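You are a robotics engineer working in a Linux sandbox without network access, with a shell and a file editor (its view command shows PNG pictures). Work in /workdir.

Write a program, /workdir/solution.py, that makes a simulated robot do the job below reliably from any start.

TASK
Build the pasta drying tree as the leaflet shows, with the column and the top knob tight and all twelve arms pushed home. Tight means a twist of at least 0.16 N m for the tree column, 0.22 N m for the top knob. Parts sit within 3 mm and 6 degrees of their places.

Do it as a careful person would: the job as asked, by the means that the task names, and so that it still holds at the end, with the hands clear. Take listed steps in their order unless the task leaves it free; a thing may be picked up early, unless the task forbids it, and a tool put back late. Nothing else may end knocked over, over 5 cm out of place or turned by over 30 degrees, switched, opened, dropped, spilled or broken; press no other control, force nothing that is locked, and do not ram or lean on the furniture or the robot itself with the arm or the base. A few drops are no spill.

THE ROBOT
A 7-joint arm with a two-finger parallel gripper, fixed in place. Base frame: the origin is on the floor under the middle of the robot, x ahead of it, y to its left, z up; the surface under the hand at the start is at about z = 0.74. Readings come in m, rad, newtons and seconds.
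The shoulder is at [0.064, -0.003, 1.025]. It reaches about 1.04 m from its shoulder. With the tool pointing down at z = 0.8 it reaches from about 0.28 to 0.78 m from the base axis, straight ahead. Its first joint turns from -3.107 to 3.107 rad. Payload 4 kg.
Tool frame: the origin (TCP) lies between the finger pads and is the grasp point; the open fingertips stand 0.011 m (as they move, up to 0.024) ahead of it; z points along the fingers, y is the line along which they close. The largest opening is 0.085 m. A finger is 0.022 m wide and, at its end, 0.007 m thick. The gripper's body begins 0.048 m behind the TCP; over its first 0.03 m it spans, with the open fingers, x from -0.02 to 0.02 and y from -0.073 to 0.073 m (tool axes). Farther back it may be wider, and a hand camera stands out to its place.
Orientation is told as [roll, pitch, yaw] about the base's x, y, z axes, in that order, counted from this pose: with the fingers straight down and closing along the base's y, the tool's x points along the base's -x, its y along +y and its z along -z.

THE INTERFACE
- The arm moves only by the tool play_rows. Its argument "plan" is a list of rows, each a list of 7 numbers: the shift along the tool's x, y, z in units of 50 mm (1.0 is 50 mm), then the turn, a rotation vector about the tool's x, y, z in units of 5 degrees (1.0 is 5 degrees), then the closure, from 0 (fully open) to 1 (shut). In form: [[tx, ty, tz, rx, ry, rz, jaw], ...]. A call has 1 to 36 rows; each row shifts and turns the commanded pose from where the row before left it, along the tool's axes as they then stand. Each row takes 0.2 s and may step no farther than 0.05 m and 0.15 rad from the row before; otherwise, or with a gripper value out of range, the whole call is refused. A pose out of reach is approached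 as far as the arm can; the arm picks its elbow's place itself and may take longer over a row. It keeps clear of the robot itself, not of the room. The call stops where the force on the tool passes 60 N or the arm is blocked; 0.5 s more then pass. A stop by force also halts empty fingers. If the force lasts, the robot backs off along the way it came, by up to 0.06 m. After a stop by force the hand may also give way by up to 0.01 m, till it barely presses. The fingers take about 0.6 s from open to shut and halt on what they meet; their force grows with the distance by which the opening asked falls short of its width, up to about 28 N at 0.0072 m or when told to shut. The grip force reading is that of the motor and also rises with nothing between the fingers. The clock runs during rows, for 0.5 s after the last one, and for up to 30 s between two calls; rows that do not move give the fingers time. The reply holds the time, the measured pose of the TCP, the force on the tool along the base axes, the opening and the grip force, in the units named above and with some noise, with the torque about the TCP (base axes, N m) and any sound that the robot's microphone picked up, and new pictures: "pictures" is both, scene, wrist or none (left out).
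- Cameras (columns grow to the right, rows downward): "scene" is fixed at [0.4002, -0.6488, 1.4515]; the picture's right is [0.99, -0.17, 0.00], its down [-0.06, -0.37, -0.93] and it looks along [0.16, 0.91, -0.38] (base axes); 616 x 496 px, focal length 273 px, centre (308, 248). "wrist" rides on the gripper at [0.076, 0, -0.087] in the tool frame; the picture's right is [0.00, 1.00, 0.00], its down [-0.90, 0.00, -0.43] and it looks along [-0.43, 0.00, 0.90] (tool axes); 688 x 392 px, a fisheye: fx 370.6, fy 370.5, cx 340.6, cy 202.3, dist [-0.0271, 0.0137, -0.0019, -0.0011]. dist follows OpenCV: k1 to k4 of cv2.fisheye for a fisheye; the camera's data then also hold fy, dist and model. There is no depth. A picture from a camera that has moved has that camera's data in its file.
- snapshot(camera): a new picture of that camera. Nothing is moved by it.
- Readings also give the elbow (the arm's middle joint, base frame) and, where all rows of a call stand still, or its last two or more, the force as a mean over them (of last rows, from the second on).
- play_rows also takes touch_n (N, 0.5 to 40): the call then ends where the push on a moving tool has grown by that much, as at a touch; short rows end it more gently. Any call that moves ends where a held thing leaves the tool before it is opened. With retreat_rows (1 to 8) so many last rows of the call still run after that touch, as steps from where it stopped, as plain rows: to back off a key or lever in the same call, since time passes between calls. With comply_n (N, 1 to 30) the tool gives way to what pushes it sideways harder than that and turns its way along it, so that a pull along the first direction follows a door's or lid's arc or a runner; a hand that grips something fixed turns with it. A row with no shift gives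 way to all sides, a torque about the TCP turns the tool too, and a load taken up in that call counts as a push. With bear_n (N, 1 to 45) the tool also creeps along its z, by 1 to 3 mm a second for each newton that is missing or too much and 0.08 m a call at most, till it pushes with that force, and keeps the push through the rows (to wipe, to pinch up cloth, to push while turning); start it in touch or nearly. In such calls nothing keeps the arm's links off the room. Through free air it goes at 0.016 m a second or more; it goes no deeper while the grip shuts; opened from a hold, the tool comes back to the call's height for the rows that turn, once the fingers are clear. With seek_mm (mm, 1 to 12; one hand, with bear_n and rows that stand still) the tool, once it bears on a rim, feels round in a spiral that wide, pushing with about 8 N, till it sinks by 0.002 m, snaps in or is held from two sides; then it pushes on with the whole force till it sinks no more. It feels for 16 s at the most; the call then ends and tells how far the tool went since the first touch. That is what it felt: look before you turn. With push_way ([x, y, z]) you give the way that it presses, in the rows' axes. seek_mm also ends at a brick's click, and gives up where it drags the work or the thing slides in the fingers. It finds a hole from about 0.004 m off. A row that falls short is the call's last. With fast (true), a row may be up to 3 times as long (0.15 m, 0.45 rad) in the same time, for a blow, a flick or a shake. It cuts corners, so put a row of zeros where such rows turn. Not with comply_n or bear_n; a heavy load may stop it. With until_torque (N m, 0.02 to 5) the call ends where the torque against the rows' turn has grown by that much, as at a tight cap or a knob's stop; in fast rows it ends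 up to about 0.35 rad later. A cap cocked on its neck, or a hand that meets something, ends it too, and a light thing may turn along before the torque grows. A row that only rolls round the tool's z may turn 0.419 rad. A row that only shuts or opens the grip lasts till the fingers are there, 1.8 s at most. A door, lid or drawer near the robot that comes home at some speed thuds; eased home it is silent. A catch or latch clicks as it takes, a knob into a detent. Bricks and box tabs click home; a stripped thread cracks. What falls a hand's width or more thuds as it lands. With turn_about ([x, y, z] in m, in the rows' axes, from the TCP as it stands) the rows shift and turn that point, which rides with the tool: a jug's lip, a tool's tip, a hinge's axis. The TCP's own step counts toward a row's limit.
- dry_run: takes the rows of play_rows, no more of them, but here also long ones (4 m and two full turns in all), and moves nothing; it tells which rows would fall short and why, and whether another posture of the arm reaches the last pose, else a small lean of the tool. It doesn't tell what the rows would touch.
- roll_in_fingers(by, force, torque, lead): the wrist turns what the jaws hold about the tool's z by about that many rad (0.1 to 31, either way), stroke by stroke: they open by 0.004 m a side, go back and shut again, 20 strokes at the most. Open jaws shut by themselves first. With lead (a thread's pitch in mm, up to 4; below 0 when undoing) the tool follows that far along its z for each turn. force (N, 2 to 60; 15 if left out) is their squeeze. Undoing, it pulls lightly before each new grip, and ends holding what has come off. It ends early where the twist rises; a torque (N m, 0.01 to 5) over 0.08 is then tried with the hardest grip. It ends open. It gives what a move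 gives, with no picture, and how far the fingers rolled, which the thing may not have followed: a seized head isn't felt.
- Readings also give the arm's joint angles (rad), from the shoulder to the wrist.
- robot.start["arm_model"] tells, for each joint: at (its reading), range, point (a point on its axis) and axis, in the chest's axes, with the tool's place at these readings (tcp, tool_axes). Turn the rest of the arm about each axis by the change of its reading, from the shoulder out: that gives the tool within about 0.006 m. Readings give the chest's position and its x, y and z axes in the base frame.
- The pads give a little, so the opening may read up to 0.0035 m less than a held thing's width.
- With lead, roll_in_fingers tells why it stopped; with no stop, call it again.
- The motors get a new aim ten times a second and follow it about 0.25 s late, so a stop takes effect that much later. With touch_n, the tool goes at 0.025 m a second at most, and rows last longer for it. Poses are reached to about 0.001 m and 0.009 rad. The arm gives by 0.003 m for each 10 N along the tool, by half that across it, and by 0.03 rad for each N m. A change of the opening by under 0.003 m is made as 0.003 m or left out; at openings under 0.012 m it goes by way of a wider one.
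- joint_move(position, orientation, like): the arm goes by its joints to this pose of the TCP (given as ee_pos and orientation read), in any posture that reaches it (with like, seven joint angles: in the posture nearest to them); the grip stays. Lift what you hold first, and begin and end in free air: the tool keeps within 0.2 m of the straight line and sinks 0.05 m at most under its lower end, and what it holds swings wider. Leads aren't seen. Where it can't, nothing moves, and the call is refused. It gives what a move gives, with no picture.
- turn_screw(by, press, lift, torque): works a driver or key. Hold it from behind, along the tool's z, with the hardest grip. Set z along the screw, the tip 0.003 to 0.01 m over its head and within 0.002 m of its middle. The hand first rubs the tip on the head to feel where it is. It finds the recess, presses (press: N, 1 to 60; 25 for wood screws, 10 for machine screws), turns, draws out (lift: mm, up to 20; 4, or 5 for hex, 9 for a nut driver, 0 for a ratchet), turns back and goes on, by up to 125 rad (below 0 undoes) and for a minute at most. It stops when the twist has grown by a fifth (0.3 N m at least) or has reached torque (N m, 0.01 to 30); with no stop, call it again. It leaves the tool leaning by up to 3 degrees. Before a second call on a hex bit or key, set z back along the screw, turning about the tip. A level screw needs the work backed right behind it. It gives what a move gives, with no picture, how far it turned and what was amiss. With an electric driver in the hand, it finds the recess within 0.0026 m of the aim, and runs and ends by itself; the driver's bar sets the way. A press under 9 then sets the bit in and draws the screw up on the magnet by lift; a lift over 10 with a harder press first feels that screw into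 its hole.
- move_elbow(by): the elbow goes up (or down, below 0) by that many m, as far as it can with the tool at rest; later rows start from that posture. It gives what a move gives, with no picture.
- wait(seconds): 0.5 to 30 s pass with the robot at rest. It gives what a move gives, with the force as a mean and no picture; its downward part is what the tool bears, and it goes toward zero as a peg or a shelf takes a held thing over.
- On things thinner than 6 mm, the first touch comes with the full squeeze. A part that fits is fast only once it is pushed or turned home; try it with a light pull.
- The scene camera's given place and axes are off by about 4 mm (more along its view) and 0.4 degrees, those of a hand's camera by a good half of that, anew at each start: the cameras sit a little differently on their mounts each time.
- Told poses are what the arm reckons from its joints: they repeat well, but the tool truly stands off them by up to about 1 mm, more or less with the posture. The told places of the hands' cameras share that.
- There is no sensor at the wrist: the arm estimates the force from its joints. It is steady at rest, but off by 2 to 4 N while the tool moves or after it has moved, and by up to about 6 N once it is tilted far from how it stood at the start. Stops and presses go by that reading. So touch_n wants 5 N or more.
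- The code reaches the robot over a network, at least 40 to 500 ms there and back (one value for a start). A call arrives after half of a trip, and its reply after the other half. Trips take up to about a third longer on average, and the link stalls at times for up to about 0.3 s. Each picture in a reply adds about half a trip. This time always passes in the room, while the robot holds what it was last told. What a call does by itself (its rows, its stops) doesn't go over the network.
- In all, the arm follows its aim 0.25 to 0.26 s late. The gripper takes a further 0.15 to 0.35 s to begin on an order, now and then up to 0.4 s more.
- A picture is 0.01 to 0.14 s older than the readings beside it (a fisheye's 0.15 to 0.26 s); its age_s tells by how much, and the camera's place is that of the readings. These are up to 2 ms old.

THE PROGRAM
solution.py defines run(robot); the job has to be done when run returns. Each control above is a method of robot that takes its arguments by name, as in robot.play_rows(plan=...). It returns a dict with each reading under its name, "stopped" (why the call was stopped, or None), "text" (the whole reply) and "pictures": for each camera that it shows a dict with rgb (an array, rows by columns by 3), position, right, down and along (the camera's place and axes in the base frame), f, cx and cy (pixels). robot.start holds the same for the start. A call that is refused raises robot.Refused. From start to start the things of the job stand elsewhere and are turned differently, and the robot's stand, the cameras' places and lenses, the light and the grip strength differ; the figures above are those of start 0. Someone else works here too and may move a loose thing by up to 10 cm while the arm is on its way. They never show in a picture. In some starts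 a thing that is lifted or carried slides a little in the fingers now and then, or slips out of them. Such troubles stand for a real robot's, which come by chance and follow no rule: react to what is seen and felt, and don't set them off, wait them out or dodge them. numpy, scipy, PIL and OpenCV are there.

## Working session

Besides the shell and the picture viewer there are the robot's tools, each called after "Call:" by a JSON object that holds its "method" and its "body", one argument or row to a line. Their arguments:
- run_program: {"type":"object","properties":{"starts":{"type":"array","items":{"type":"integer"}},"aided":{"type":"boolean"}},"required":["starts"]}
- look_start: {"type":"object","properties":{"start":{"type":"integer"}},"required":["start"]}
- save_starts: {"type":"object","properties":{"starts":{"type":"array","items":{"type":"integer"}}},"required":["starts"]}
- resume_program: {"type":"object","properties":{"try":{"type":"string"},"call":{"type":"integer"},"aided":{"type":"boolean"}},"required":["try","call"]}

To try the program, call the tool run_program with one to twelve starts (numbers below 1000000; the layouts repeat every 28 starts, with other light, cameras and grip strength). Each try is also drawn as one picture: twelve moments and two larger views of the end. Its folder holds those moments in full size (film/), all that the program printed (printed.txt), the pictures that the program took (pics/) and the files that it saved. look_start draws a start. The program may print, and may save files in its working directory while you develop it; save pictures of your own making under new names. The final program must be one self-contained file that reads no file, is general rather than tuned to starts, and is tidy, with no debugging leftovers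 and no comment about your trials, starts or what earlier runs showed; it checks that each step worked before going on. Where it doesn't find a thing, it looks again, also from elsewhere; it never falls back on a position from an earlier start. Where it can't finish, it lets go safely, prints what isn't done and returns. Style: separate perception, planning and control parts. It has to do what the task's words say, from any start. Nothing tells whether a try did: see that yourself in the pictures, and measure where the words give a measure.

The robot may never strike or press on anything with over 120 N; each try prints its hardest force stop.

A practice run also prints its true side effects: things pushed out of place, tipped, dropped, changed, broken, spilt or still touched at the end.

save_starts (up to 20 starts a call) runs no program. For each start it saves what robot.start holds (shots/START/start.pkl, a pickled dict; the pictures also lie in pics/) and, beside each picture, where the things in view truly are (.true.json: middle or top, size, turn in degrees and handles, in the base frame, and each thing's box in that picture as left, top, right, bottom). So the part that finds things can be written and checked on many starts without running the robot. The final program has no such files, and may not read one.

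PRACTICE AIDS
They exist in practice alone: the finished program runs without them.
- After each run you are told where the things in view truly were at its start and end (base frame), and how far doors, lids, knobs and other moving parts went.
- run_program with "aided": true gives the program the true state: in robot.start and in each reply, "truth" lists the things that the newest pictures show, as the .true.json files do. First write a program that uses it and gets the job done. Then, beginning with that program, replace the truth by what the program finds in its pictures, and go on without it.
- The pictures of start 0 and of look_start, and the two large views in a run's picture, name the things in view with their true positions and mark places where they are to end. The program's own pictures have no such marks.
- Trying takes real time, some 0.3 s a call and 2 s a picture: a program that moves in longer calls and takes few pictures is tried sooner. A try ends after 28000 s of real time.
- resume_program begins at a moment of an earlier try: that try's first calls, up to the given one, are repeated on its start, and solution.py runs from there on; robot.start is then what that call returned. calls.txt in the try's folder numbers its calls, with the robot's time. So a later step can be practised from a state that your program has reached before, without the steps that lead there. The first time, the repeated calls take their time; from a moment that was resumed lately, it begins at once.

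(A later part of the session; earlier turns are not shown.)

```bash
cd /workdir && cat src/8*.py
```

```text
# ======================================================================================
# Control: handling the parts
# ======================================================================================

class Hands:
    """Picks parts up, fits them and lets them go."""

    STROKE, RUNNING_TORQUE, SEATING_TORQUE = 0.9, 0.1, 0.06
    KNOB_HOLD = grasp(KNOB, 0.0, 0.0, KNOB_CENTRE - 0.012)

    def __init__(self, arm, eyes):
        self.arm, self.eyes, self.scene, self.planner = arm, eyes, eyes.scene, eyes.planner

    def go(self, pose, opening=None):
        self.arm.travel(pose, self.scene.obstacles(), opening)

    # ---- taking and leaving

    def fetch(self, kind, targets):
        """Sees to it that a part of this kind is held with a grasp that suits one of the targets."""
        arm, planner = self.arm, self.planner
        if arm.held and arm.held.kind is kind and planner.placings(arm.held, targets, arm.posture()):
            return
        if arm.held:
            self.put_aside()
        placing = planner.placing_table(kind, targets)
        if placing.max() <= 0:
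            raise NoWay(f"the place of the {kind.name} cannot be reached")
        for _ in range(4):
            if self.pick_up(kind, placing):
                return
            upturned = kind is KNOB and any(knob.pose.axis[2] < -0.3 for knob in self.scene.of_kind(KNOB))
            places = planner.free_places(usual_rests(kind, upturned), arm.pose.p)
            if self.pick_up(kind, planner.placing_table(kind, places[::4])):
                self.put_aside()
            elif parts := self.scene.of_kind(kind):
                self.shove(max(parts, key=self.scene.trust))
            else:
                break
        raise Lost(f"no {kind.name} is seen where it can be picked up")

    def pick_up(self, kind, placing):
        """Picks up a part with a grasp that suits placing; returns whether there was room to take one."""
        arm, planner = self.arm, self.planner
        for _ in range(4):
            if not (pick := planner.next_pick(kind, placing, arm.posture())):
                break
            trace("pick", kind.name, pick.score, "lean", np.arccos(-pick.grasp.axis[2]), pick.grasp.p * 1e3)
            views = self.examine(pick)
            part = self.eyes.refit(pick.part, views)
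            as_thought = abs(part.pose.axis @ pick.part.pose.axis) > 0.95
            if as_thought and (pick := planner.best_pick(part, placing, arm.posture())):
                trace("   anew", pick.score, pick.opening * 1e3, "lean", np.arccos(-pick.grasp.axis[2]), pick.grasp.p * 1e3)
                if kind is HUB:
                    pick = pick.spun(self.eyes.hole_turn(Part(HUB, pick.frame), views) or 0.0)
                self.lift(pick)
                return True
        return False

    def examine(self, pick):
        """Close views of the part to be picked; the last one is from the start of the pick."""
        kind, views = pick.part.kind, []
        start = pick.tool.advanced(-self.planner.BACK_OFF)
        if not pick.part.plumb:
            options = list(itertools.product((-0.09, 0.09, -0.06, 0.06, 0.0), (0.02, 0.07, 0.14)))
            poses = [start.shifted(aside * start.R[:, 1] + rise * UP) for aside, rise in options]
            costs = [3 * rise - 6 * abs(aside) for aside, rise in options]
            views.append(self.eyes.look_from(poses, costs, pick.opening))
        elif kind is HUB and unit(start.world(CAMERA_PLACE) - pick.part.middle)[2] > 0.75:
            views.append(self.eyes.look_at(pick.part.middle, bearing(start.R[:, 0]), 0.9, 0.18))
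        self.go(start, pick.opening)
        return views + [self.eyes.look()]

    def lift(self, pick):
        part, start = pick.part, pick.tool.advanced(-self.planner.BACK_OFF)
        if np.any(np.array([*self.arm.pose.gap(start), abs(self.arm.opening - pick.opening)]) > (0.02, 0.12, 0.005)):
            self.go(start, pick.opening)
        try:
            self.take_hold(part.kind, pick.frame, pick.grasp)
        except Lost:
            self.scene.misses.append(part.middle)
            raise
        self.scene.loose.remove(part)
        self.arm.move(self.arm.aim.shifted(self.planner.LIFT * UP), step=0.012)

    def shove(self, part):
        """Pushes a part that cannot be picked up towards where it can, and looks where it has gone."""
        arm, eyes = self.arm, self.eyes
        part = eyes.refit(part, eyes.look_across(part))
        push, (above, *path) = ShovePlanner(self.planner, part).plan()
        trace("shove", part.middle * 1e3, path[0].p * 1e3, push.length * push.way * 1e3, push.turn, path[0].R.T.ravel())
        arm.grip(0)
        self.go(above)
        for pose in path:
            if arm.push(pose, step=0.004, touch_n=7):
                break
        trace("shoved", (arm.pose.p - path[-1].p) * 1e3, arm.force)
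        arm.move(arm.pose.shifted(-0.004 * push.way))
        arm.move(arm.aim.shifted(above.p - path[0].p))
        eyes.take_stock(eyes.look_across(push.outcome(part)) + eyes.sweep())

    def approach(self, pose):
        """Brings the open fingers round a part, the last stretch ready to stop at a touch."""
        self.arm.move(pose.advanced(-0.03))
        if self.arm.push(pose, step=0.005, touch_n=9) and self.arm.pose.gap(pose)[0] > 0.003:
            self.arm.move(pose.advanced(-0.05))
            raise Lost("the fingers met something on their way to a part")

    def close_on(self, kind, opening=0.0):
        self.arm.grip(opening)
        if not self.arm.grips(kind):
            width = self.arm.opening
            self.let_go(kind)
            raise Lost(f"the fingers closed to {1000 * width:.0f} mm and not on the {kind.name}")

    def take_hold(self, kind, frame, hold):
        """Grasps a part with this pose, so that it can be carried."""
        self.approach(frame @ hold)
        self.close_on(kind)
        error = (frame @ hold).inverse() @ self.arm.pose
        self.arm.held = Held(kind, hold @ Pose(error.p * (1, 0, 1), about(1, turn_vector(error.R)[1])))

    def let_go(self, kind):
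        """Opens the fingers and draws them back."""
        self.arm.held = None
        self.arm.grip(open_width(kind))
        self.arm.move(self.arm.aim.advanced(-self.planner.RETREAT), step=0.012)

    def bring(self, targets):
        """Carries the held part to the way in of one of the targets; returns the part's pose at that target."""
        held = self.arm.held
        for target, frame in self.planner.placings(held, targets, self.arm.posture())[:6]:
            with contextlib.suppress(NoWay):
                self.go((frame @ held.grasp).shifted(target.way_out))
                return frame
        raise BadGrip(f"the {held.kind.name} cannot be brought to its place as it is held")

    def put_aside(self):
        """Sets the held part down on a free spot of the table: upright, else on its side, else as low as it gets."""
        held = self.arm.held
        for on_side in (False, True):
            with contextlib.suppress(BadGrip):
                return self.set_down(usual_rests(held.kind, on_side))
        for rests in held.askew_rests():
            with contextlib.suppress(BadGrip):
                self.set_down(rests, keyed=True)
                raise Lost(f"the {held.kind.name} had to be set down askew")
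        raise BadGrip(f"there is no place to set the {held.kind.name} down")

    def set_down(self, rests, keyed=False):
        arm, held = self.arm, self.arm.held
        frame = self.bring(self.planner.free_places(rests, arm.pose.p, keyed))
        arm.move((frame @ held.grasp).shifted(0.03 * UP), step=0.012)
        arm.push((frame @ held.grasp).shifted(-(SET_DOWN_GAP + 0.003) * UP), step=0.004, touch_n=6)
        arm.push(arm.pose.shifted(0.002 * UP))
        self.scene.loose.append(Part(held.kind, frame.shifted(-SET_DOWN_GAP * UP), 1.0))
        self.let_go(held.kind)

    # ---- the parts on the axis of the tree

    def foot_height(self):
        return self.arm.load().pose.p[2]

    def hover(self, target, post, in_doubt):
        """Brings the held part over the post, which has to be seen there; returns the part's pose at the target."""
        def centred(pose):
            return Pose(self.scene.on_axis(pose.p[2]), pose.R)

        frame = self.bring([replace(target, pose=centred(target.pose))])
        if self.eyes.sight_post(replace(post, pose=centred(post.pose)), in_doubt):
            frame = self.bring([replace(target, pose=centred(target.pose))])
        return centred(frame)

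    def find_post(self, frame, top, tries):
        """Lowers the held part until the post with this top is in its bore.

        Returns the tool's pose for the part at the frame, or None if the bore was not found.
        The knob has to sink the furthest, because the rim of its bore also lets it sink when it is held askew.
        """
        arm, inside = self.arm, top - frame.p[2]
        enough = 0.75 * inside if arm.held.kind is KNOB else min(0.009, inside / 2)
        across = unit(at_height(arm.pose.R[:, 1], 0))
        for offset in search_offsets(0.0018 * np.cross(UP, across), 0.0018 * across, tries):
            seated = (frame @ arm.held.grasp).shifted(offset)
            above = seated.shifted((inside + 0.005) * UP)
            arm.move(above)
            arm.push(above.shifted(-min(0.02, inside + 0.0115) * UP), step=0.003, touch_n=6)
            trace("peck", offset * 1e3, (self.foot_height() - top) * 1e3, arm.force)
            if self.foot_height() < top - enough:
                return seated
            if self.foot_height() > top + 0.003:
                break
            arm.move(above)
        arm.move(above.shifted(0.02 * UP))
        return None

    def lower(self, seated, rest):
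        """Lowers the held part along its post until something bears it at about this height.

        A part that is held aslant binds on the post; it is eased up and tried at other tilts.
        """
        arm, foot = self.arm, self.arm.held.part(seated).pose.p
        across = unit(at_height(seated.R[:, 1], 0))
        for tilt in search_offsets(0.04 * across, 0.03 * np.cross(UP, across), 11):
            tilted = seated.turned(foot, tilt)
            if tilt.any():
                trace("   binds", (self.foot_height() - rest) * 1e3, tilt * 100)
                arm.push(tilted.shifted((self.foot_height() + 0.003 - rest) * UP))
            for _ in range(2):
                arm.push(tilted.shifted(-0.007 * UP), step=0.005, touch_n=8)
                if self.foot_height() < rest + 0.006:
                    return

    def mount(self, kind, post, rest, yaw=0.0):
        """Fetches a part and leaves it on the post, with its foot at the height rest."""
        arm, top = self.arm, post.pose.p[2] + post.kind.length
        clear = top + (0.045 if kind is COLUMN else 0.025)
        target = Target(upright(self.scene.on_axis(rest), yaw), (clear - rest) * UP, kind is HUB)
        self.fetch(kind, [target])
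        frame = target.pose
        try:
            for in_doubt, tries in ((False, 5), (True, 25)):
                frame = self.hover(target, post, in_doubt)
                if seated := self.find_post(frame, top, tries):
                    break
            else:
                raise BadGrip(f"the {kind.name} does not go on its post")
            if top - rest > FREE_DROP + 0.001:
                self.lower(seated, rest)
            trace("rest", (self.foot_height() - rest) * 1e3, arm.force)
            if self.foot_height() < rest - 0.0045:
                arm.move(arm.pose.shifted((clear - self.foot_height()) * UP))
                raise Lost(f"there is nothing under the {kind.name}")
            arm.push(arm.pose.shifted(0.0012 * UP))
        except Lost:
            if arm.held or level_distance(arm.pose.p, frame.p) > 0.05:
                raise
        self.scene.mounted.append(Part(kind, frame))
        self.let_go(kind)

    def reach_round(self, part, holds, turn):
        """Brings the open fingers round a mounted part for turning it; earlier holds are preferred."""
        frame, hold = self.planner.mounted_grip(
            part, stack(holds), 0.1 * np.arange(len(holds)), self.arm.posture(), turn)
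        self.go((frame @ hold).advanced(-self.planner.RETREAT), max(open_width(part.kind), 0.04))
        self.approach(frame @ hold)
        return frame, hold

    def turn_hub(self, hub, turn):
        """Turns a hub that sits on the rod."""
        holds = [grasp(HUB, lean, -0.005, level, high)
                 for lean, level in ((1.4, 0.013), (1.2, 0.01), (1.0, 0.007), (0.8, 0.004)) for high in (False, True)]
        frame, hold = self.reach_round(hub, holds, turn)
        self.close_on(HUB)
        self.arm.play([frame @ spin(angle) @ hold for angle in np.linspace(0, turn, int(abs(turn) / 0.06) + 2)[1:]])
        hub.pose = hub.pose @ spin(turn)
        self.let_go(HUB)

    # ---- the threads

    def spin_down(self, part, hold, seat, torque):
        """Rolls a part down its thread to the height seat; returns whether the twist rose to the torque there.

        The open fingers stay round it.
        """
        left, stop = 2 * np.pi * (part.pose.p[2] - seat) / THREAD_PITCH + 8, None
        self.reach_round(part, [hold], -1.5)
        while left > 2 and not stop:
            self.arm.keep_elbow_up(0.05)
            angle, stop = self.arm.roll(min(left, 12.0), torque if left < 21 else self.RUNNING_TORQUE)
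            left -= max(angle, 1.0)
        part.pose = upright(self.scene.on_axis(seat))
        return TORQUE_MET in (stop or "")

    def seat_knob(self, knob):
        """Screws the knob down until it barely bears, so that it still comes loose before the column does."""
        self.spin_down(knob, self.KNOB_HOLD, stack_height(3), self.SEATING_TORQUE)
        self.let_go(KNOB)

    def ease_knob(self, knob):
        """Undoes the seated knob by a third of a turn, which frees the hubs."""
        self.reach_round(knob, [self.KNOB_HOLD], 1.5)
        self.arm.roll(-2.0, 5 * self.SEATING_TORQUE)
        self.let_go(KNOB)

    def screw_knob(self, knob):
        """Screws the knob on and, once it bears its torque, well beyond that; returns whether it is tight."""
        tight = self.spin_down(knob, self.KNOB_HOLD, stack_height(3), KNOB_TORQUE)
        for margin in (1.8, 1.8, 1.4):
            if not tight or self.arm.roll(1.0, margin * KNOB_TORQUE)[1]:
                break
        self.let_go(KNOB)
        return tight

    def screw_column(self, column):
        """Spins the column down by its rod and tightens it by its shaft; returns whether it is tight.

        The torque on a leaning hand is only roughly known. So two short strokes in a row have to meet about twice
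        the torque, and a last one goes on until the fingers slip, with a grip too light to turn the base.
        """
        self.spin_down(column, grasp(ROD, 0.0, 0.0, COLUMN.length - 0.035), TABLE_Z + BASE_HEIGHT, self.RUNNING_TORQUE)
        self.let_go(ROD)
        holds = [grasp(COLUMN, lean, -0.009, 0.07) for lean in (0.85, 0.7, 1.1)]
        frame, hold = self.reach_round(column, holds, -self.STROKE)
        turns, firm = [], False
        while not firm and len(turns) < 10 and turns.count(np.inf) < 4:
            turns.append(self.stroke(frame, hold, 1.85 * COLUMN_TORQUE))
            firm = len(turns) > 1 and max(turns[-2:]) < 0.35
        if firm:
            self.stroke(frame, hold, 3.75 * COLUMN_TORQUE, COLUMN.grip_width - 0.005)
        self.let_go(COLUMN)
        return firm

    def stroke(self, frame, hold, torque, opening=0.0):
        """Turns the column slowly and goes back open; returns how soon it met the torque, infinite if it did not."""
        arm = self.arm
        self.close_on(COLUMN, opening)
        stop = arm.play([frame @ spin(-angle) @ hold for angle in np.arange(0.04, self.STROKE, 0.04)],
                        until_torque=torque)
        turned = -turn_vector(arm.pose.R @ (frame @ hold).R.T)[2]
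        trace("tighten", turned, stop, arm.reply["ft_torque"], arm.force, arm.reply["grip_force"])
        arm.grip(open_width(COLUMN))
        arm.play([frame @ spin(-angle) @ hold for angle in np.linspace(turned, 0, int(abs(turned) / 0.1) + 2)[1:]])
        return turned if TORQUE_MET in (stop or "") else np.inf

    # ---- the arms

    def plug_in(self, hub):
        """Fetches an arm and pushes it home in a free hole of the hub."""
        arm, scene = self.arm, self.scene
        targets = [hole_target(hole) for hole in scene.free_holes(hub)]
        self.fetch(ARM, targets)
        self.eyes.look()
        self.eyes.check_held()
        options = self.planner.placings(arm.held, targets, arm.posture())
        if not options:
            raise BadGrip("the arm cannot be brought to a hole as it is held")
        hole = self.eyes.measure_hole(hub, options[0][0].pose.axis)
        frame = self.bring([hole_target(hole)])
        with contextlib.suppress(Lost):
            if not Insertion(arm, frame).from_outside():
                raise Trouble("the arm does not go into its hole")
        self.release_in(hole)

    def release_in(self, hole):
        """Lets an arm go in a hole and looks whether it is home; if in doubt, also from above."""
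        scene = self.scene
        scene.mounted.append(hanging(hole))
        self.let_go(ARM)
        seen = self.eyes.hanging_in(hole, [self.eyes.look()])
        if seen and seen.support > 0.45 and scene.protrusion(seen) < 2 * PROTRUSION:
            scene.mounted[-1] = seen
        else:
            self.eyes.inspect_arms()
            if not any(part.distance(hole.advanced(0.04).p) < 0.004 for part in scene.built(ARM)):
                raise Lost("the arm is not in its hole")

    def push_home(self, part):
        """Takes hold of an arm that stands out of its hole, lifts it level and pushes it to the bottom."""
        holes = [hole for hub in self.scene.built(HUB) for hole in hole_poses(hub.pose)]
        hole = min(holes, key=lambda hole: part.distance(hole.advanced(0.03).p))
        part.support = 0.0
        frame, hold = self.planner.mounted_grip(part, *grasp_choices(ARM), self.arm.posture())
        self.go((frame @ hold).advanced(-self.planner.RETREAT), open_width(ARM))
        self.take_hold(ARM, frame, hold)
        out = max(self.scene.protrusion(part), 0.0)
        level = frame.turned(mouth_of(hole), np.cross(frame.axis, hole.axis))
        self.scene.mounted.remove(part)
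        with contextlib.suppress(Lost):
            self.arm.push(level @ self.arm.held.grasp)
            Insertion(self.arm, level.advanced(-out)).from_inside()
        self.release_in(hole)


class Insertion:
    """Pushes the held arm into a hole by feel; frame is its pose at the bottom. Depths count from there outwards.

    Resistance is the force reading plus a share for how far the tool lags behind its aim, which is less noisy.
    """

    OUTSIDE, ENTERED, NEARLY, PRESSED, FORCED = 0.025, 0.014, 0.0025, -0.0025, -0.0065
    STIFFNESS = 1500.0
    BIAS, TOUCH, RUBBING, BOTTOM = 2.5, 3.9, 5.8, 4.8

    def __init__(self, arm, frame):
        self.arm, self.way, self.home = arm, frame.axis, frame @ arm.held.grasp
        self.tare()

    def tare(self):
        self.free_force, self.free_lag = self.arm.force, self.arm.pose.p - self.arm.aim.p

    @property
    def depth(self):
        return (self.arm.pose.p - self.free_lag - self.home.p) @ self.way

    def press(self, depth, step=0.002):
        """Aims the tip at this depth; returns the resistance."""
        self.arm.push(self.home.shifted(depth * self.way), step)
        force = self.arm.force - self.free_force
        trace("   press", depth * 1e3, "at", self.depth * 1e3, "F",
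              np.array([force @ self.way, force @ np.cross(UP, self.way), force[2]]))
        return force @ self.way + self.STIFFNESS * (self.depth - depth)

    def give_way(self):
        """Follows the sideways force, which would wedge the arm in the hole."""
        force = self.arm.force - self.free_force
        aside = force - (force @ self.way) * self.way
        self.home = self.home.shifted(0.0004 * max(np.linalg.norm(aside) - 1.5, 0) * unit(aside))

    def ease_off(self):
        """Takes the push off: a tree that is let go while it is tipped flings the arm out."""
        for _ in range(5):
            if self.press(self.depth - 0.0005) < self.TOUCH:
                break

    def from_outside(self):
        """Feels for the hole and pushes on to its bottom; returns whether it got there, else it draws out."""
        first = self.home
        for offset in search_offsets(0.0018 * UP, 0.0018 * np.cross(UP, self.way), 13):
            self.home = first.shifted(offset)
            self.press(self.OUTSIDE, 0.006)
            self.tare()
            trace("probe", offset * 1e3)
            if self.press(self.ENTERED) < self.RUBBING and self.from_inside():
                return True
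            self.press(self.OUTSIDE, 0.005)
        self.press(0.035, 0.006)
        return False

    def from_inside(self):
        """Pushes on until something does more than rub; returns whether that was at the depth of the bottom."""
        for depth in np.arange(self.NEARLY, max(self.depth - 0.002, 2 * self.NEARLY), 0.0045)[::-1]:
            self.give_way()
            if (nearly := self.press(depth, 0.004)) > self.RUBBING:
                self.ease_off()
                return False
        self.give_way()
        felt = any(self.press(depth) > min(nearly, self.BIAS) + self.BOTTOM for depth in (self.PRESSED, self.FORCED))
        self.ease_off()
        return felt
```

```bash
cd /workdir && cat src/3*.py src/6*.py
```

```text
# ======================================================================================
# Perception: finding things on the table
# ======================================================================================

class TopView:
    """The colour maps of several views, laid on level grids over an upright box."""

    def __init__(self, views, area, cell):
        self.views, self.area, self.cell = views, area, cell
        xs, ys = (np.arange(-half, half, cell) for half in area.half[:2])
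        self.places = area.pose.world(np.stack([*np.meshgrid(xs, ys), np.zeros((len(ys), len(xs)))], -1))

    def layer(self, name, z, spread=0.3):
        """A map at height z; a small spread prefers the views that look straight down."""
        pts, total, weight = self.places * (1, 1, 0) + z * UP, 0.0, 1e-9
        for view in self.views:
            pixels, eye = view.project(pts), view.pose.p
            aside = level_distance(pts, eye) / (eye[2] - z)
            share = (view.read("usable", pixels) > 0.99) * (aside < 1.8) / (1 + (aside / spread) ** 4)
            total, weight = total + share * view.read(name, pixels), weight + share
        return (total / weight).astype(np.float32)

    def cells(self, length):
        return max(1, int(round(length / self.cell)))

    def ring_mean(self, layer, inner, outer):
        steps = np.arange(-self.cells(outer), self.cells(outer) + 1) * self.cell
        radius = np.hypot(*np.meshgrid(steps, steps))
        kernel = ((radius >= inner) & (radius <= outer)).astype(np.float32)
        return cv2.filter2D(layer, -1, kernel / kernel.sum())

    def box_mean(self, layer, length, width, along=0.0, across=0.0):
        """Means over boxes whose length runs along the rows, so far off each cell."""
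        mean = cv2.blur(layer, (self.cells(length) | 1, self.cells(width) | 1))
        return np.roll(mean, (-round(across / self.cell), -round(along / self.cell)), (0, 1))

    def best_turn(self, layer, measure, turns):
        """For each cell the best score of measure over the turns, and the bearing of that turn."""
        size = layer.shape[::-1]
        best, best_turn = np.full(layer.shape, -9, np.float32), np.zeros(layer.shape)
        for turn in turns:
            canvas = np.abs(about(2, turn)[:2, :2]) @ size + self.cells(0.06)
            warp = cv2.getRotationMatrix2D((size[0] / 2, size[1] / 2), np.degrees(turn), 1)
            warp[:, 2] += (canvas - size) / 2
            score = measure(cv2.warpAffine(layer, warp, tuple(canvas.astype(int))))
            score = cv2.warpAffine(score, warp, size, flags=cv2.INTER_LINEAR | cv2.WARP_INVERSE_MAP)
            best_turn[score > best] = turn
            best = np.maximum(best, score)
        return best, best_turn + bearing(self.area.pose.R[:, 0])

    def rectangles(self, layer, length, width, step):
        """For each cell how well a rectangle round it is filled and its rim is empty, and its bearing."""
        def filled(turned):
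            sides = sum(self.box_mean(turned, length, 0.015, across=s * (width / 2 + 0.008)) for s in (-1, 1))
            ends = sum(self.box_mean(turned, 0.015, width, along=s * (length / 2 + 0.008)) for s in (-1, 1))
            return self.box_mean(turned, length, width) - 0.08 * (sides + ends)

        return self.best_turn(layer, filled, np.radians(np.arange(0, 180, step)))

    def peaks(self, score, least, apart):
        """Cells of the local maxima, best first."""
        top = (score >= least) & (score == ndimage.maximum_filter(score, self.cells(2 * apart) | 1))
        chosen = []
        for cell in sorted(zip(*np.nonzero(top)), key=lambda c: -score[c]):
            if all(level_distance(self.places[cell], self.places[other]) > apart for other in chosen):
                chosen.append(cell)
        return chosen


def table_points(views, shoulder):
    """The places round the robot at which the views show bare table."""
    top = TopView(views, Box(upright(at_height(shoulder, TABLE_Z)), np.array([1.2, 1.2, 0])), 0.006)
    bare = ndimage.binary_opening(top.layer("table", TABLE_Z) > 0.5, iterations=2)
    return top.places[bare]


def find_table(views, shoulder):
    """The table top as a flat box whose x points away from the robot."""
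    pts = table_points(views, shoulder) - at_height(shoulder, TABLE_Z)
    if len(pts) < 3000:
        raise Trouble("the table was not found")
    bins = np.arange(-1.5, 1.5, 0.006)

    def counts(angle):
        return ndimage.gaussian_filter1d(np.histogram(pts @ heading(angle), bins)[0].astype(float), 1)

    angles = bearing(pts.mean(0)) + np.radians(np.arange(-45, 45, 0.5))
    yaw = max(angles, key=lambda angle: np.diff(counts(angle)).max())
    spans = [bins[:-1][c > 0.25 * c.max()][[0, -1]] + (0, 0.006) for c in (counts(yaw), counts(yaw + np.pi / 2))]
    frame = upright(at_height(shoulder, TABLE_Z), yaw)
    return Box(upright(frame.world([*np.mean(spans, 1), 0]), yaw), np.array([*np.ptp(spans, axis=1) / 2, 0]))


def find_leaflet(views, table):
    """The leaning board as a thin box whose x points away from its printed face, or None."""
    top = TopView(views, table, 0.004)

    def bottom_edge(white):
        behind = top.box_mean(white, 0.02, LEAFLET_WIDTH - 0.02, along=0.012)
        before = top.box_mean(white, 0.012, LEAFLET_WIDTH - 0.02, along=-0.008)
        beside = sum(top.box_mean(white, 0.012, 0.03, 0.008, side * (LEAFLET_WIDTH / 2 + 0.02)) for side in (-1, 1))
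        return behind - before - 0.1 * beside

    score, yaw = top.best_turn(top.layer("white", TABLE_Z + 0.003), bottom_edge, np.radians(np.arange(-60, 61, 1.5)))
    for cell in top.peaks(score, 0.4, 0.2):
        foot = Pose(top.places[cell], about(2, yaw[cell]) @ about(1, LEAFLET_LEAN))
        half = np.array([0.004, LEAFLET_WIDTH / 2 + 0.01, LEAFLET_HEIGHT / 2 + 0.005])
        return Box(foot @ upright((0.002, 0, LEAFLET_HEIGHT / 2)), half)
    return None


def find_racks(views, table):
    """The footprints of the racks as flat boxes whose x runs along the rails."""
    top = TopView(views, table, 0.003)
    score, yaw = top.rectangles(top.layer("wood", TABLE_Z + 0.012), RACK_LENGTH, RACK_WIDTH, 1.5)
    return [Box(upright(top.places[cell], yaw[cell]), np.array([RACK_LENGTH / 2, RACK_WIDTH / 2, 0]))
            for cell in top.peaks(score, 0.65, 0.14)]


class Finder:
    """Finds the parts that stand or lie on the table in some views."""

    def __init__(self, views, scene):
        self.views, self.scene = [view.without(scene.screens()) for view in views], scene
        self.top = TopView(self.views, Box(scene.table.pose, scene.table.half + 0.04), 0.002)
        self.on_table = scene.table.covers(self.top.places)
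        self.off_racks = np.ones_like(self.on_table)
        for rack in scene.racks:
            self.off_racks &= ~rack.covers(self.top.places, 0.005)

    def near_views(self, part):
        """The few views that show the most of a part from nearest by."""
        shares = [(view.shows(part.core()).mean(), view) for view in self.views]
        shares.sort(key=lambda pair: np.linalg.norm(pair[1].pose.p - part.middle) / (0.5 + pair[0]))
        return [view for share, view in shares if share > 0.3][:3]

    def confirmed(self, guesses, ways, least):
        """The guesses that fit edges."""
        parts = [fitted_lengthwise(guess, ways, views) for guess in guesses if (views := self.near_views(guess))]
        return self.distinct([part for part in parts if part.support >= least])

    @staticmethod
    def distinct(parts):
        """The parts, best first, without those that lie over or under a better one."""
        kept = []
        for part in sorted(parts, key=lambda p: -p.support):
            gaps = [np.sort(k.distance(part.core() * (1, 1, 0) + k.middle[2] * UP))[2] for k in kept]
            if min(gaps, default=1) > 0.001:
                kept.append(part)
        return kept

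    def standing(self, kind, least=0.6):
        top = self.top
        if kind is COLUMN:
            wood = np.mean([top.layer("wood", TABLE_Z + z, 1.5) for z in (0.01, 0.06, 0.11)], 0)
            score = top.ring_mean(wood, 0, 0.012) * self.off_racks - 0.3 * top.ring_mean(wood, 0.035, 0.05)
        else:
            layer = top.layer(kind.colour, TABLE_Z + 0.7 * kind.profile[-1][0])
            around = top.ring_mean(layer, kind.radius + 0.005, kind.radius + 0.011)
            score = top.ring_mean(layer, 0.006, 0.9 * kind.radius) - around
        cells = top.peaks(score * self.on_table, 0.45, kind.radius)[:8]
        guesses = [Part(kind, upright(at_height(top.places[cell], TABLE_Z))) for cell in cells]
        return self.confirmed(guesses, lambda _: sliding(0.006), least)

    def strays(self, kind):
        """Parts that have fallen: they may lie on their side, lean on something, or stand on a rack or the base."""
        top, width = self.top, 2 * np.median([radius for _, radius in kind.profile])
        score, yaw = top.rectangles(top.layer(kind.colour, TABLE_Z + width / 2), kind.profile[-1][0], width, 6)
        cells = top.peaks(score * self.on_table * (self.off_racks | (kind.colour != "wood")), 0.45, width)[:5]
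        raised, tipped = [], []
        for cell in cells:
            ground = self.scene.ground(top.places[cell])
            raised += [Part(kind, upright(ground))]
            tipped += [lying(kind, ground, yaw[cell] + k * np.pi / 4) for k in range(4 if kind.reversible else 8)]
        tipped = self.confirmed(raised + tipped, lambda part: floating(part, (0.006, 0.006, 0.003), 0.12), 0.55)
        return (self.confirmed(raised, lambda _: sliding(0.006), 0.6)
                + [replace(part, support=part.support - (0.2 if part.standing else 0.07)) for part in tipped])

    def all_of(self, kind, wanted):
        if kind is ARM:
            return self.arms()
        parts = self.standing(kind)
        sure = sum(part.support > (0.8 if kind.colour == "wood" else 0.95) for part in parts)
        return parts if sure >= wanted else self.distinct(parts + self.strays(kind))

    def arms(self):
        top, guesses = self.top, []

        def bar(lit):
            centre = top.box_mean(lit, 0.006, 0.006)
            flanks = np.maximum(np.roll(lit, top.cells(0.008), 0), np.roll(lit, -top.cells(0.008), 0))
            ridge = ramp((centre - top.box_mean(flanks, 0.006, 0.002)) / (centre + 30), 0.0, 0.14).astype(np.float32)
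            beyond = sum(top.box_mean(ridge, 0.01, 0.002, along=s * (ARM.length / 2 + 0.008)) for s in (-1, 1))
            return top.box_mean(ridge, ARM.length - 0.004, 0.002) - 0.08 * beyond

        for height, where in ((ARM.radius, self.on_table), (RACK_HEIGHT, ~self.off_racks)):
            score, yaw = top.best_turn(top.layer("lit wood", TABLE_Z + height), bar, np.radians(np.arange(0, 180, 3)))
            for cell in top.peaks(score * where, 0.45, 0.009)[:40]:
                guesses += self.resting(top.places[cell], yaw[cell])
        arms = self.confirmed([arm for arm in guesses if not self.scene.is_rail(arm)],
                              lambda arm: floating(arm, (0.006, 0.006, 0.003), 0.04), 0.4)
        arms = [laid_down(arm, views) for arm in arms if arm.middle[2] > TABLE_Z and (views := self.near_views(arm))]
        return [arm for arm in arms if not self.scene.is_rail(arm) and self.scene.table.covers(arm.middle, -0.012)]

    def resting(self, middle, yaw):
        """Guesses of how an arm seen at this place rests: on the table, on a rack, or across its edge."""
        ends = middle + np.outer((-1, 1), ARM.length / 2 * heading(yaw))
        spots = np.linspace(*ends, 9)
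        raised = np.any([rack.covers(spots, 0.008) for rack in self.scene.racks] + [self.scene.on_base(spots)], 0)
        low, plate, high = ARM.radius, ARM.radius + RACK_FLOOR, RACK_HEIGHT
        heights = [(low, low)]
        if any(rack.covers(middle) and np.abs(rack.pose.local(ends)[:, 1]).max() < RAIL_OFFSET - low
               for rack in self.scene.racks):
            heights = [(plate, plate)]
        elif raised[:4].any() and raised[5:].any():
            heights = [(high, high), (plate, plate), (plate, high + 0.006), (high + 0.006, plate)]
        elif raised.any():
            heights += [(low, h)[::1 if raised[5:].any() else -1] for h in (plate, high + 0.004, high + 0.016)]
        pairs = [ends * (1, 1, 0) + np.outer(TABLE_Z + np.array(pair), UP) for pair in heights]
        return [Part(ARM, Pose(one, axes_along(other - one))) for one, other in pairs]


@dataclass
class Scene:
    """All that is known about the room: the fixed things, the tree so far and the loose parts."""
    shoulder: np.ndarray
    table: Box = None
    leaflet: Box = None
    racks: list = field(default_factory=list)
    base: Part = None
    mounted: list = field(default_factory=list)     # support stays 0 until a part has been seen on the tree
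    loose: list = field(default_factory=list)
    misses: list = field(default_factory=list)      # where a part was seen but could not be picked up

    def trust(self, part):
        return part.support - 0.25 * sum(np.linalg.norm(miss - part.middle) < 0.012 for miss in self.misses)

    def of_kind(self, kind):
        return [part for part in self.loose if part.kind is kind]

    def built(self, *kinds):
        return [part for part in self.mounted if part.kind in kinds]

    def arms_of(self, hub):
        return [arm for arm in self.built(ARM) if abs(arm.pose.p[2] - hub.middle[2]) < HUB.length / 2]

    def free_holes(self, hub):
        arms = self.arms_of(hub)
        return [hole for hole in hole_poses(hub.pose) if all(arm.pose.axis @ hole.axis < 0.7 for arm in arms)]

    def protrusion(self, arm):
        """How far the inner end of a mounted arm is from the bottom of its hole."""
        return level_distance(arm.pose.p, self.base.pose.p) - HOLE_BOTTOM

    def standing_out(self, allowed):
        """The mounted arms that stand out by more than is allowed, the worst first."""
        return sorted((arm for arm in self.built(ARM) if self.protrusion(arm) > allowed), key=self.protrusion)[::-1]

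    def is_rail(self, arm):
        """Whether what was taken for an arm is the rail of a rack."""
        for rack in self.racks:
            ends = rack.pose.local([arm.pose.p, arm.reversed().p])
            along, across, _ = np.abs(ends.mean(0))
            if abs(across - RAIL_OFFSET) < 0.009 and np.ptp(ends[:, 1]) < 0.025 and along < RACK_LENGTH / 2 + 0.02:
                return True
        return False

    def on_base(self, pts):
        return level_distance(pts, self.base.pose.p) < BASE.radius if self.base else np.zeros(len(pts), bool)

    def ground(self, point):
        """The point under this one on which a part would rest."""
        on_rack = any(rack.covers(point) for rack in self.racks)
        return at_height(point, TABLE_Z + (BASE_HEIGHT if self.on_base(point[None])[0] else RACK_FLOOR * on_rack))

    def on_axis(self, z):
        return at_height(self.base.pose.p, z)

    def move_tree(self, shift=(0.0, 0.0), turn=0.0):
        centre = self.base.pose.p
        for part in [self.base] + self.mounted:
            part.pose = part.pose.turned(centre, turn * UP).shifted(at_height(shift, 0))

    def screens(self):
        """The tall things, which hide the table behind them; but not the leaflet's foot, where a part may lie."""
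        board = [replace(self.leaflet, pose=self.leaflet.pose.advanced(0.025))] if self.leaflet else []
        return self.mounted + self.of_kind(COLUMN) + board

    def woodwork(self):
        """The things that have the colour of an arm."""
        racks = [Box(rack.pose, rack.half + RACK_HEIGHT * UP) for rack in self.racks]
        return racks + [part for part in self.mounted + self.loose if part.kind.colour == ARM.colour]

    def near_edge(self):
        """The drop at the table's edge on the robot's side, as an obstacle for parts."""
        return Wall(self.table.pose.world(-self.table.half * (1, 0, 0)), self.table.pose.R[:, 0])

    def grounds(self):
        """What parts lie on; fingers may come very near to it."""
        floors = [Box(rack.pose, rack.half + RACK_FLOOR * UP) for rack in self.racks]
        return [Wall(TABLE_Z * UP, UP)] + floors

    def fixtures(self):
        """The robot's body, the leaflet, and the walls that may stand past the table's ends and far edge."""
        pose, half = self.table.pose, self.table.half
        walls = [Wall(pose.world(half * way), -pose.R @ way) for way in np.array([(1, 0, 0), (0, 1, 0), (0, -1, 0)])]
        robot = Box(upright(at_height(self.shoulder, TABLE_Z)), np.array([0.05, 0.05, 0.34]))
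        return walls + [robot] + ([self.leaflet] if self.leaflet else [])

    def uprights(self, *without):
        """All obstacles but the grounds and the parts named."""
        rails = [Box(rack.pose @ upright((0, side * RAIL_OFFSET, 0)), np.array([RACK_LENGTH / 2, 0.007, RACK_HEIGHT]))
                 for rack in self.racks for side in (-1, 1)]
        parts = [part for part in [self.base] + self.mounted + self.loose if part and part not in without]
        return self.fixtures() + rails + parts

    def obstacles(self, *without):
        return self.grounds() + self.uprights(*without)


# ======================================================================================
# Control: rows for the arm and the fingers
# ======================================================================================

class Arm:
    """Turns poses and paths into rows, and keeps the latest readings and what is in the hand."""

    SHIFT_UNIT, TURN_UNIT, MAX_ROWS = 0.05, np.radians(5), 36

    def __init__(self, robot):
        self.robot = robot
        self.kin = Kinematics(robot.start)
        self.closure, self.held = 0.0, None
        self.read(robot.start)
        self.aim = self.pose

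    def read(self, reply):
        self.reply = reply
        self.pose = Pose(np.array(reply["ee_pos"]),
                         Rotation.from_euler("xyz", reply["orientation"]).as_matrix() @ TOOL_DOWN)
        self.opening = reply["width"]
        self.force = np.array(reply.get("mean force", reply["force"]))

    def call(self, control, **arguments):
        try:
            self.read(getattr(self.robot, control)(**arguments))
        except self.robot.Refused as refusal:
            raise Trouble(f"the robot refused {control}: {refusal}") from refusal
        return self.reply["stopped"]

    def posture(self):
        """The elbow-up posture for the present pose, on the winding that the wrist really has."""
        q = self.kin.inverse(self.pose)
        roll = self.reply["joint angles"][6]
        q[5] = roll + wrap(q[5] - roll)
        return q

    def load(self):
        return self.held.part(self.pose)

    def spheres(self, opening=None):
        """Spheres round the hand, opened to this width if that is wider, and round what it holds."""
        hand = hand_spheres(max(self.opening, opening or 0.0))
        return np.vstack([hand, self.held.spheres()]) if self.held else hand

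    def grips(self, kind):
        """Whether the fingers are as far apart as a part of this kind is wide."""
        return -0.005 < self.opening - kind.grip_width < 0.0022

    def play(self, poses, **options):
        """Steps the commanded pose through the poses; returns why it stopped early, or None."""
        poses = self.line(self.aim, poses[0], 0.049, 0.148) + poses[1:]
        for first in range(0, len(poses), self.MAX_ROWS):
            aims = [self.aim, *poses[first:first + self.MAX_ROWS]]
            rows = [np.r_[one.local(other.p) / self.SHIFT_UNIT, turn_vector(one.R.T @ other.R) / self.TURN_UNIT,
                          self.closure].tolist() for one, other in itertools.pairwise(aims)]
            stop = self.call("play_rows", plan=rows, **options)
            shift, turn = aims[-1].gap(self.pose)
            stop = stop or (FELL_SHORT if shift > 0.015 or turn > 0.05 else None)
            self.aim = self.pose if stop else aims[-1]
            if self.held and (self.opening < 0.004 or "left the tool" in (stop or "")):
                kind, self.held = self.held.kind, None
                raise Lost(f"the {kind.name} has left the fingers")
            if stop:
                return stop
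        return None

    def line(self, start, goal, step=0.04, turn=0.13):
        """Poses along the straight line, at most one step apart."""
        shift, angle = start.gap(goal)
        count = int(max(1, np.ceil(shift / step), np.ceil(angle / turn)))
        return [start.towards(goal, (i + 1) / count) for i in range(count)]

    def push(self, goal, step=0.003, **options):
        """Goes straight towards a goal at which something may be in the way."""
        return self.play(self.line(self.aim, goal, step) + [goal], **options)

    def move(self, goal, step=0.02):
        """Goes straight to a goal through free air."""
        if stop := self.play(self.line(self.aim, goal, step) + [goal]):
            raise Trouble(f"a straight move was stopped: {stop}")
        self.settle()

    def settle(self):
        """In free air, takes the measured pose as a hint of where the commanded one really is."""
        self.aim = self.aim.towards(self.pose, 0.6)

    def travel(self, goal, obstacles, opening=None):
        """Goes to the goal round the obstacles.

        Empty fingers take on the opening on the way, or at the goal if the start is too narrow for that.
        """
        opening = None if self.held else opening
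        if self.kin.margin(self.kin.inverse(goal)) < -0.06:
            raise NoWay("a pose is out of reach")
        self.face_forwards(obstacles)
        narrow = self.kin.gaps(self.posture()[None], self.spheres(opening), obstacles)[0] < 0.002
        self.route(goal, obstacles, None if narrow else opening)
        if opening and narrow:
            trace("   opens late")
            self.grip(opening)

    def route(self, goal, obstacles, opening=None):
        """Plans and follows a path to the goal, and anew from where the arm falls short.

        A held arm, which swings far out if it slips, gets more room.
        """
        spheres, wary = self.spheres(opening), self.held and self.held.kind is ARM
        for _ in range(3):
            self.keep_elbow_up()
            legs = RoadMap(self.kin, self.posture(), self.kin.inverse(goal), spheres, obstacles).legs(wary)
            if legs is None:
                raise NoWay("there is no clear path to a pose")
            if opening:
                self.closure = self.closure_for(opening)
            stop = self.follow(self.paced(legs, goal), obstacles)
            if stop not in (None, FELL_SHORT):
                raise Lost(f"something is in the robot's way ({stop})")
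            if self.pose.gap(goal)[0] < 0.008 and stop is None:
                return
        raise NoWay("the arm fell short of a pose")

    def face_forwards(self, obstacles):
        """Turns the first joint round if it faces away from the hand, where it would soon come to its end.

        That is done with the upper arm upright, so that the hand stays where it is.
        """
        q, joints = self.posture(), self.reply["joint angles"]
        if abs(joints[0] - q[0]) > 1.8 and abs(joints[1]) > 0.2:
            q[1:5] = 0.0, 1.35, 0.0, np.pi - 1.35
            self.route(self.kin.forward(q)[2], obstacles)
            self.call("move_elbow", by=0.3)
            trace("   facing", np.array(self.reply["joint angles"]) * 100, self.pose.p * 1e3)
            self.call("joint_move", position=self.reply["ee_pos"], orientation=self.reply["orientation"],
                      like=np.insert(q, 2, 0.0).tolist())
            trace("   faced", np.array(self.reply["joint angles"]) * 100, self.pose.p * 1e3)
            self.aim = self.pose

    def follow(self, poses, obstacles):
        """Plays a path; where the arm's links pass near something, in short stretches with the elbow kept up."""
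        postures = self.kin.inverse(stack(poses))
        tight = self.kin.link_clearance(postures, obstacles).min() < 0.045
        for stretch in np.array_split(np.arange(len(poses)), -(-len(poses) // 7) if tight else 1):
            if stop := self.play([poses[i] for i in stretch]):
                return stop
            self.settle()
            self.keep_elbow_up(self.kin.ELBOW_PLAY if tight else 0.08)
        return None

    def paced(self, legs, goal):
        """Row poses along dense legs, with a rest at each corner and at half speed where the elbow passes the mast."""
        poses = []
        for leg in legs:
            shifts = np.linalg.norm(np.diff(leg.p, axis=0), axis=1) / 0.04
            turns = np.linalg.norm(turn_vector(leg.R[1:] @ np.swapaxes(leg.R[:-1], 1, 2)), axis=1) / 0.13
            by_mast = self.kin.swing(self.kin.inverse(leg[1:])) > 0.1
            effort = np.r_[0, np.cumsum(np.maximum(shifts, turns) * (1 + by_mast))]
            for mark in np.linspace(0, effort[-1], int(np.ceil(effort[-1])) + 1)[1:]:
                index = np.interp(mark, effort, np.arange(len(effort)))
                low = min(int(index), len(effort) - 2)
                pose = leg[low].towards(leg[low + 1], index - low)
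                poses += self.line(poses[-1] if poses else self.aim, pose, 0.049, 0.148)
            poses += poses[-1:]
        return poses[:-1] + self.line(poses[-1] if poses else self.aim, goal) + [goal]

    def keep_elbow_up(self, slack=0.08):
        """Paths are planned for the elbow at its highest, but it drifts aside as the arm moves."""
        if np.linalg.norm(self.kin.forward(self.posture())[0] - self.reply["elbow"]) > slack:
            self.call("move_elbow", by=0.3)
            self.settle()

    @staticmethod
    def closure_for(opening):
        return float(np.clip(1 - opening / MAX_OPENING, 0, 1))

    def grip(self, opening):
        self.closure = self.closure_for(opening)
        self.play([self.aim])

    def roll(self, angle, torque):
        """Rolls what is between the fingers down a thread, or up; returns how far, and why it stopped or None."""
        lead = float(np.copysign(1000 * THREAD_PITCH, angle))
        stop = self.call("roll_in_fingers", by=angle, force=20, torque=torque, lead=lead)
        self.aim, self.closure = self.pose, self.closure_for(self.opening)
        trace("rolled", angle, torque, self.reply["fingers rolled"], stop, self.pose.p)
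        return self.reply["fingers rolled"], stop

    def picture(self):
        """A picture of the hand camera, taken once the arm is at rest."""
        self.play([self.aim], pictures="wrist")
        return self.reply["pictures"]["wrist"]
```

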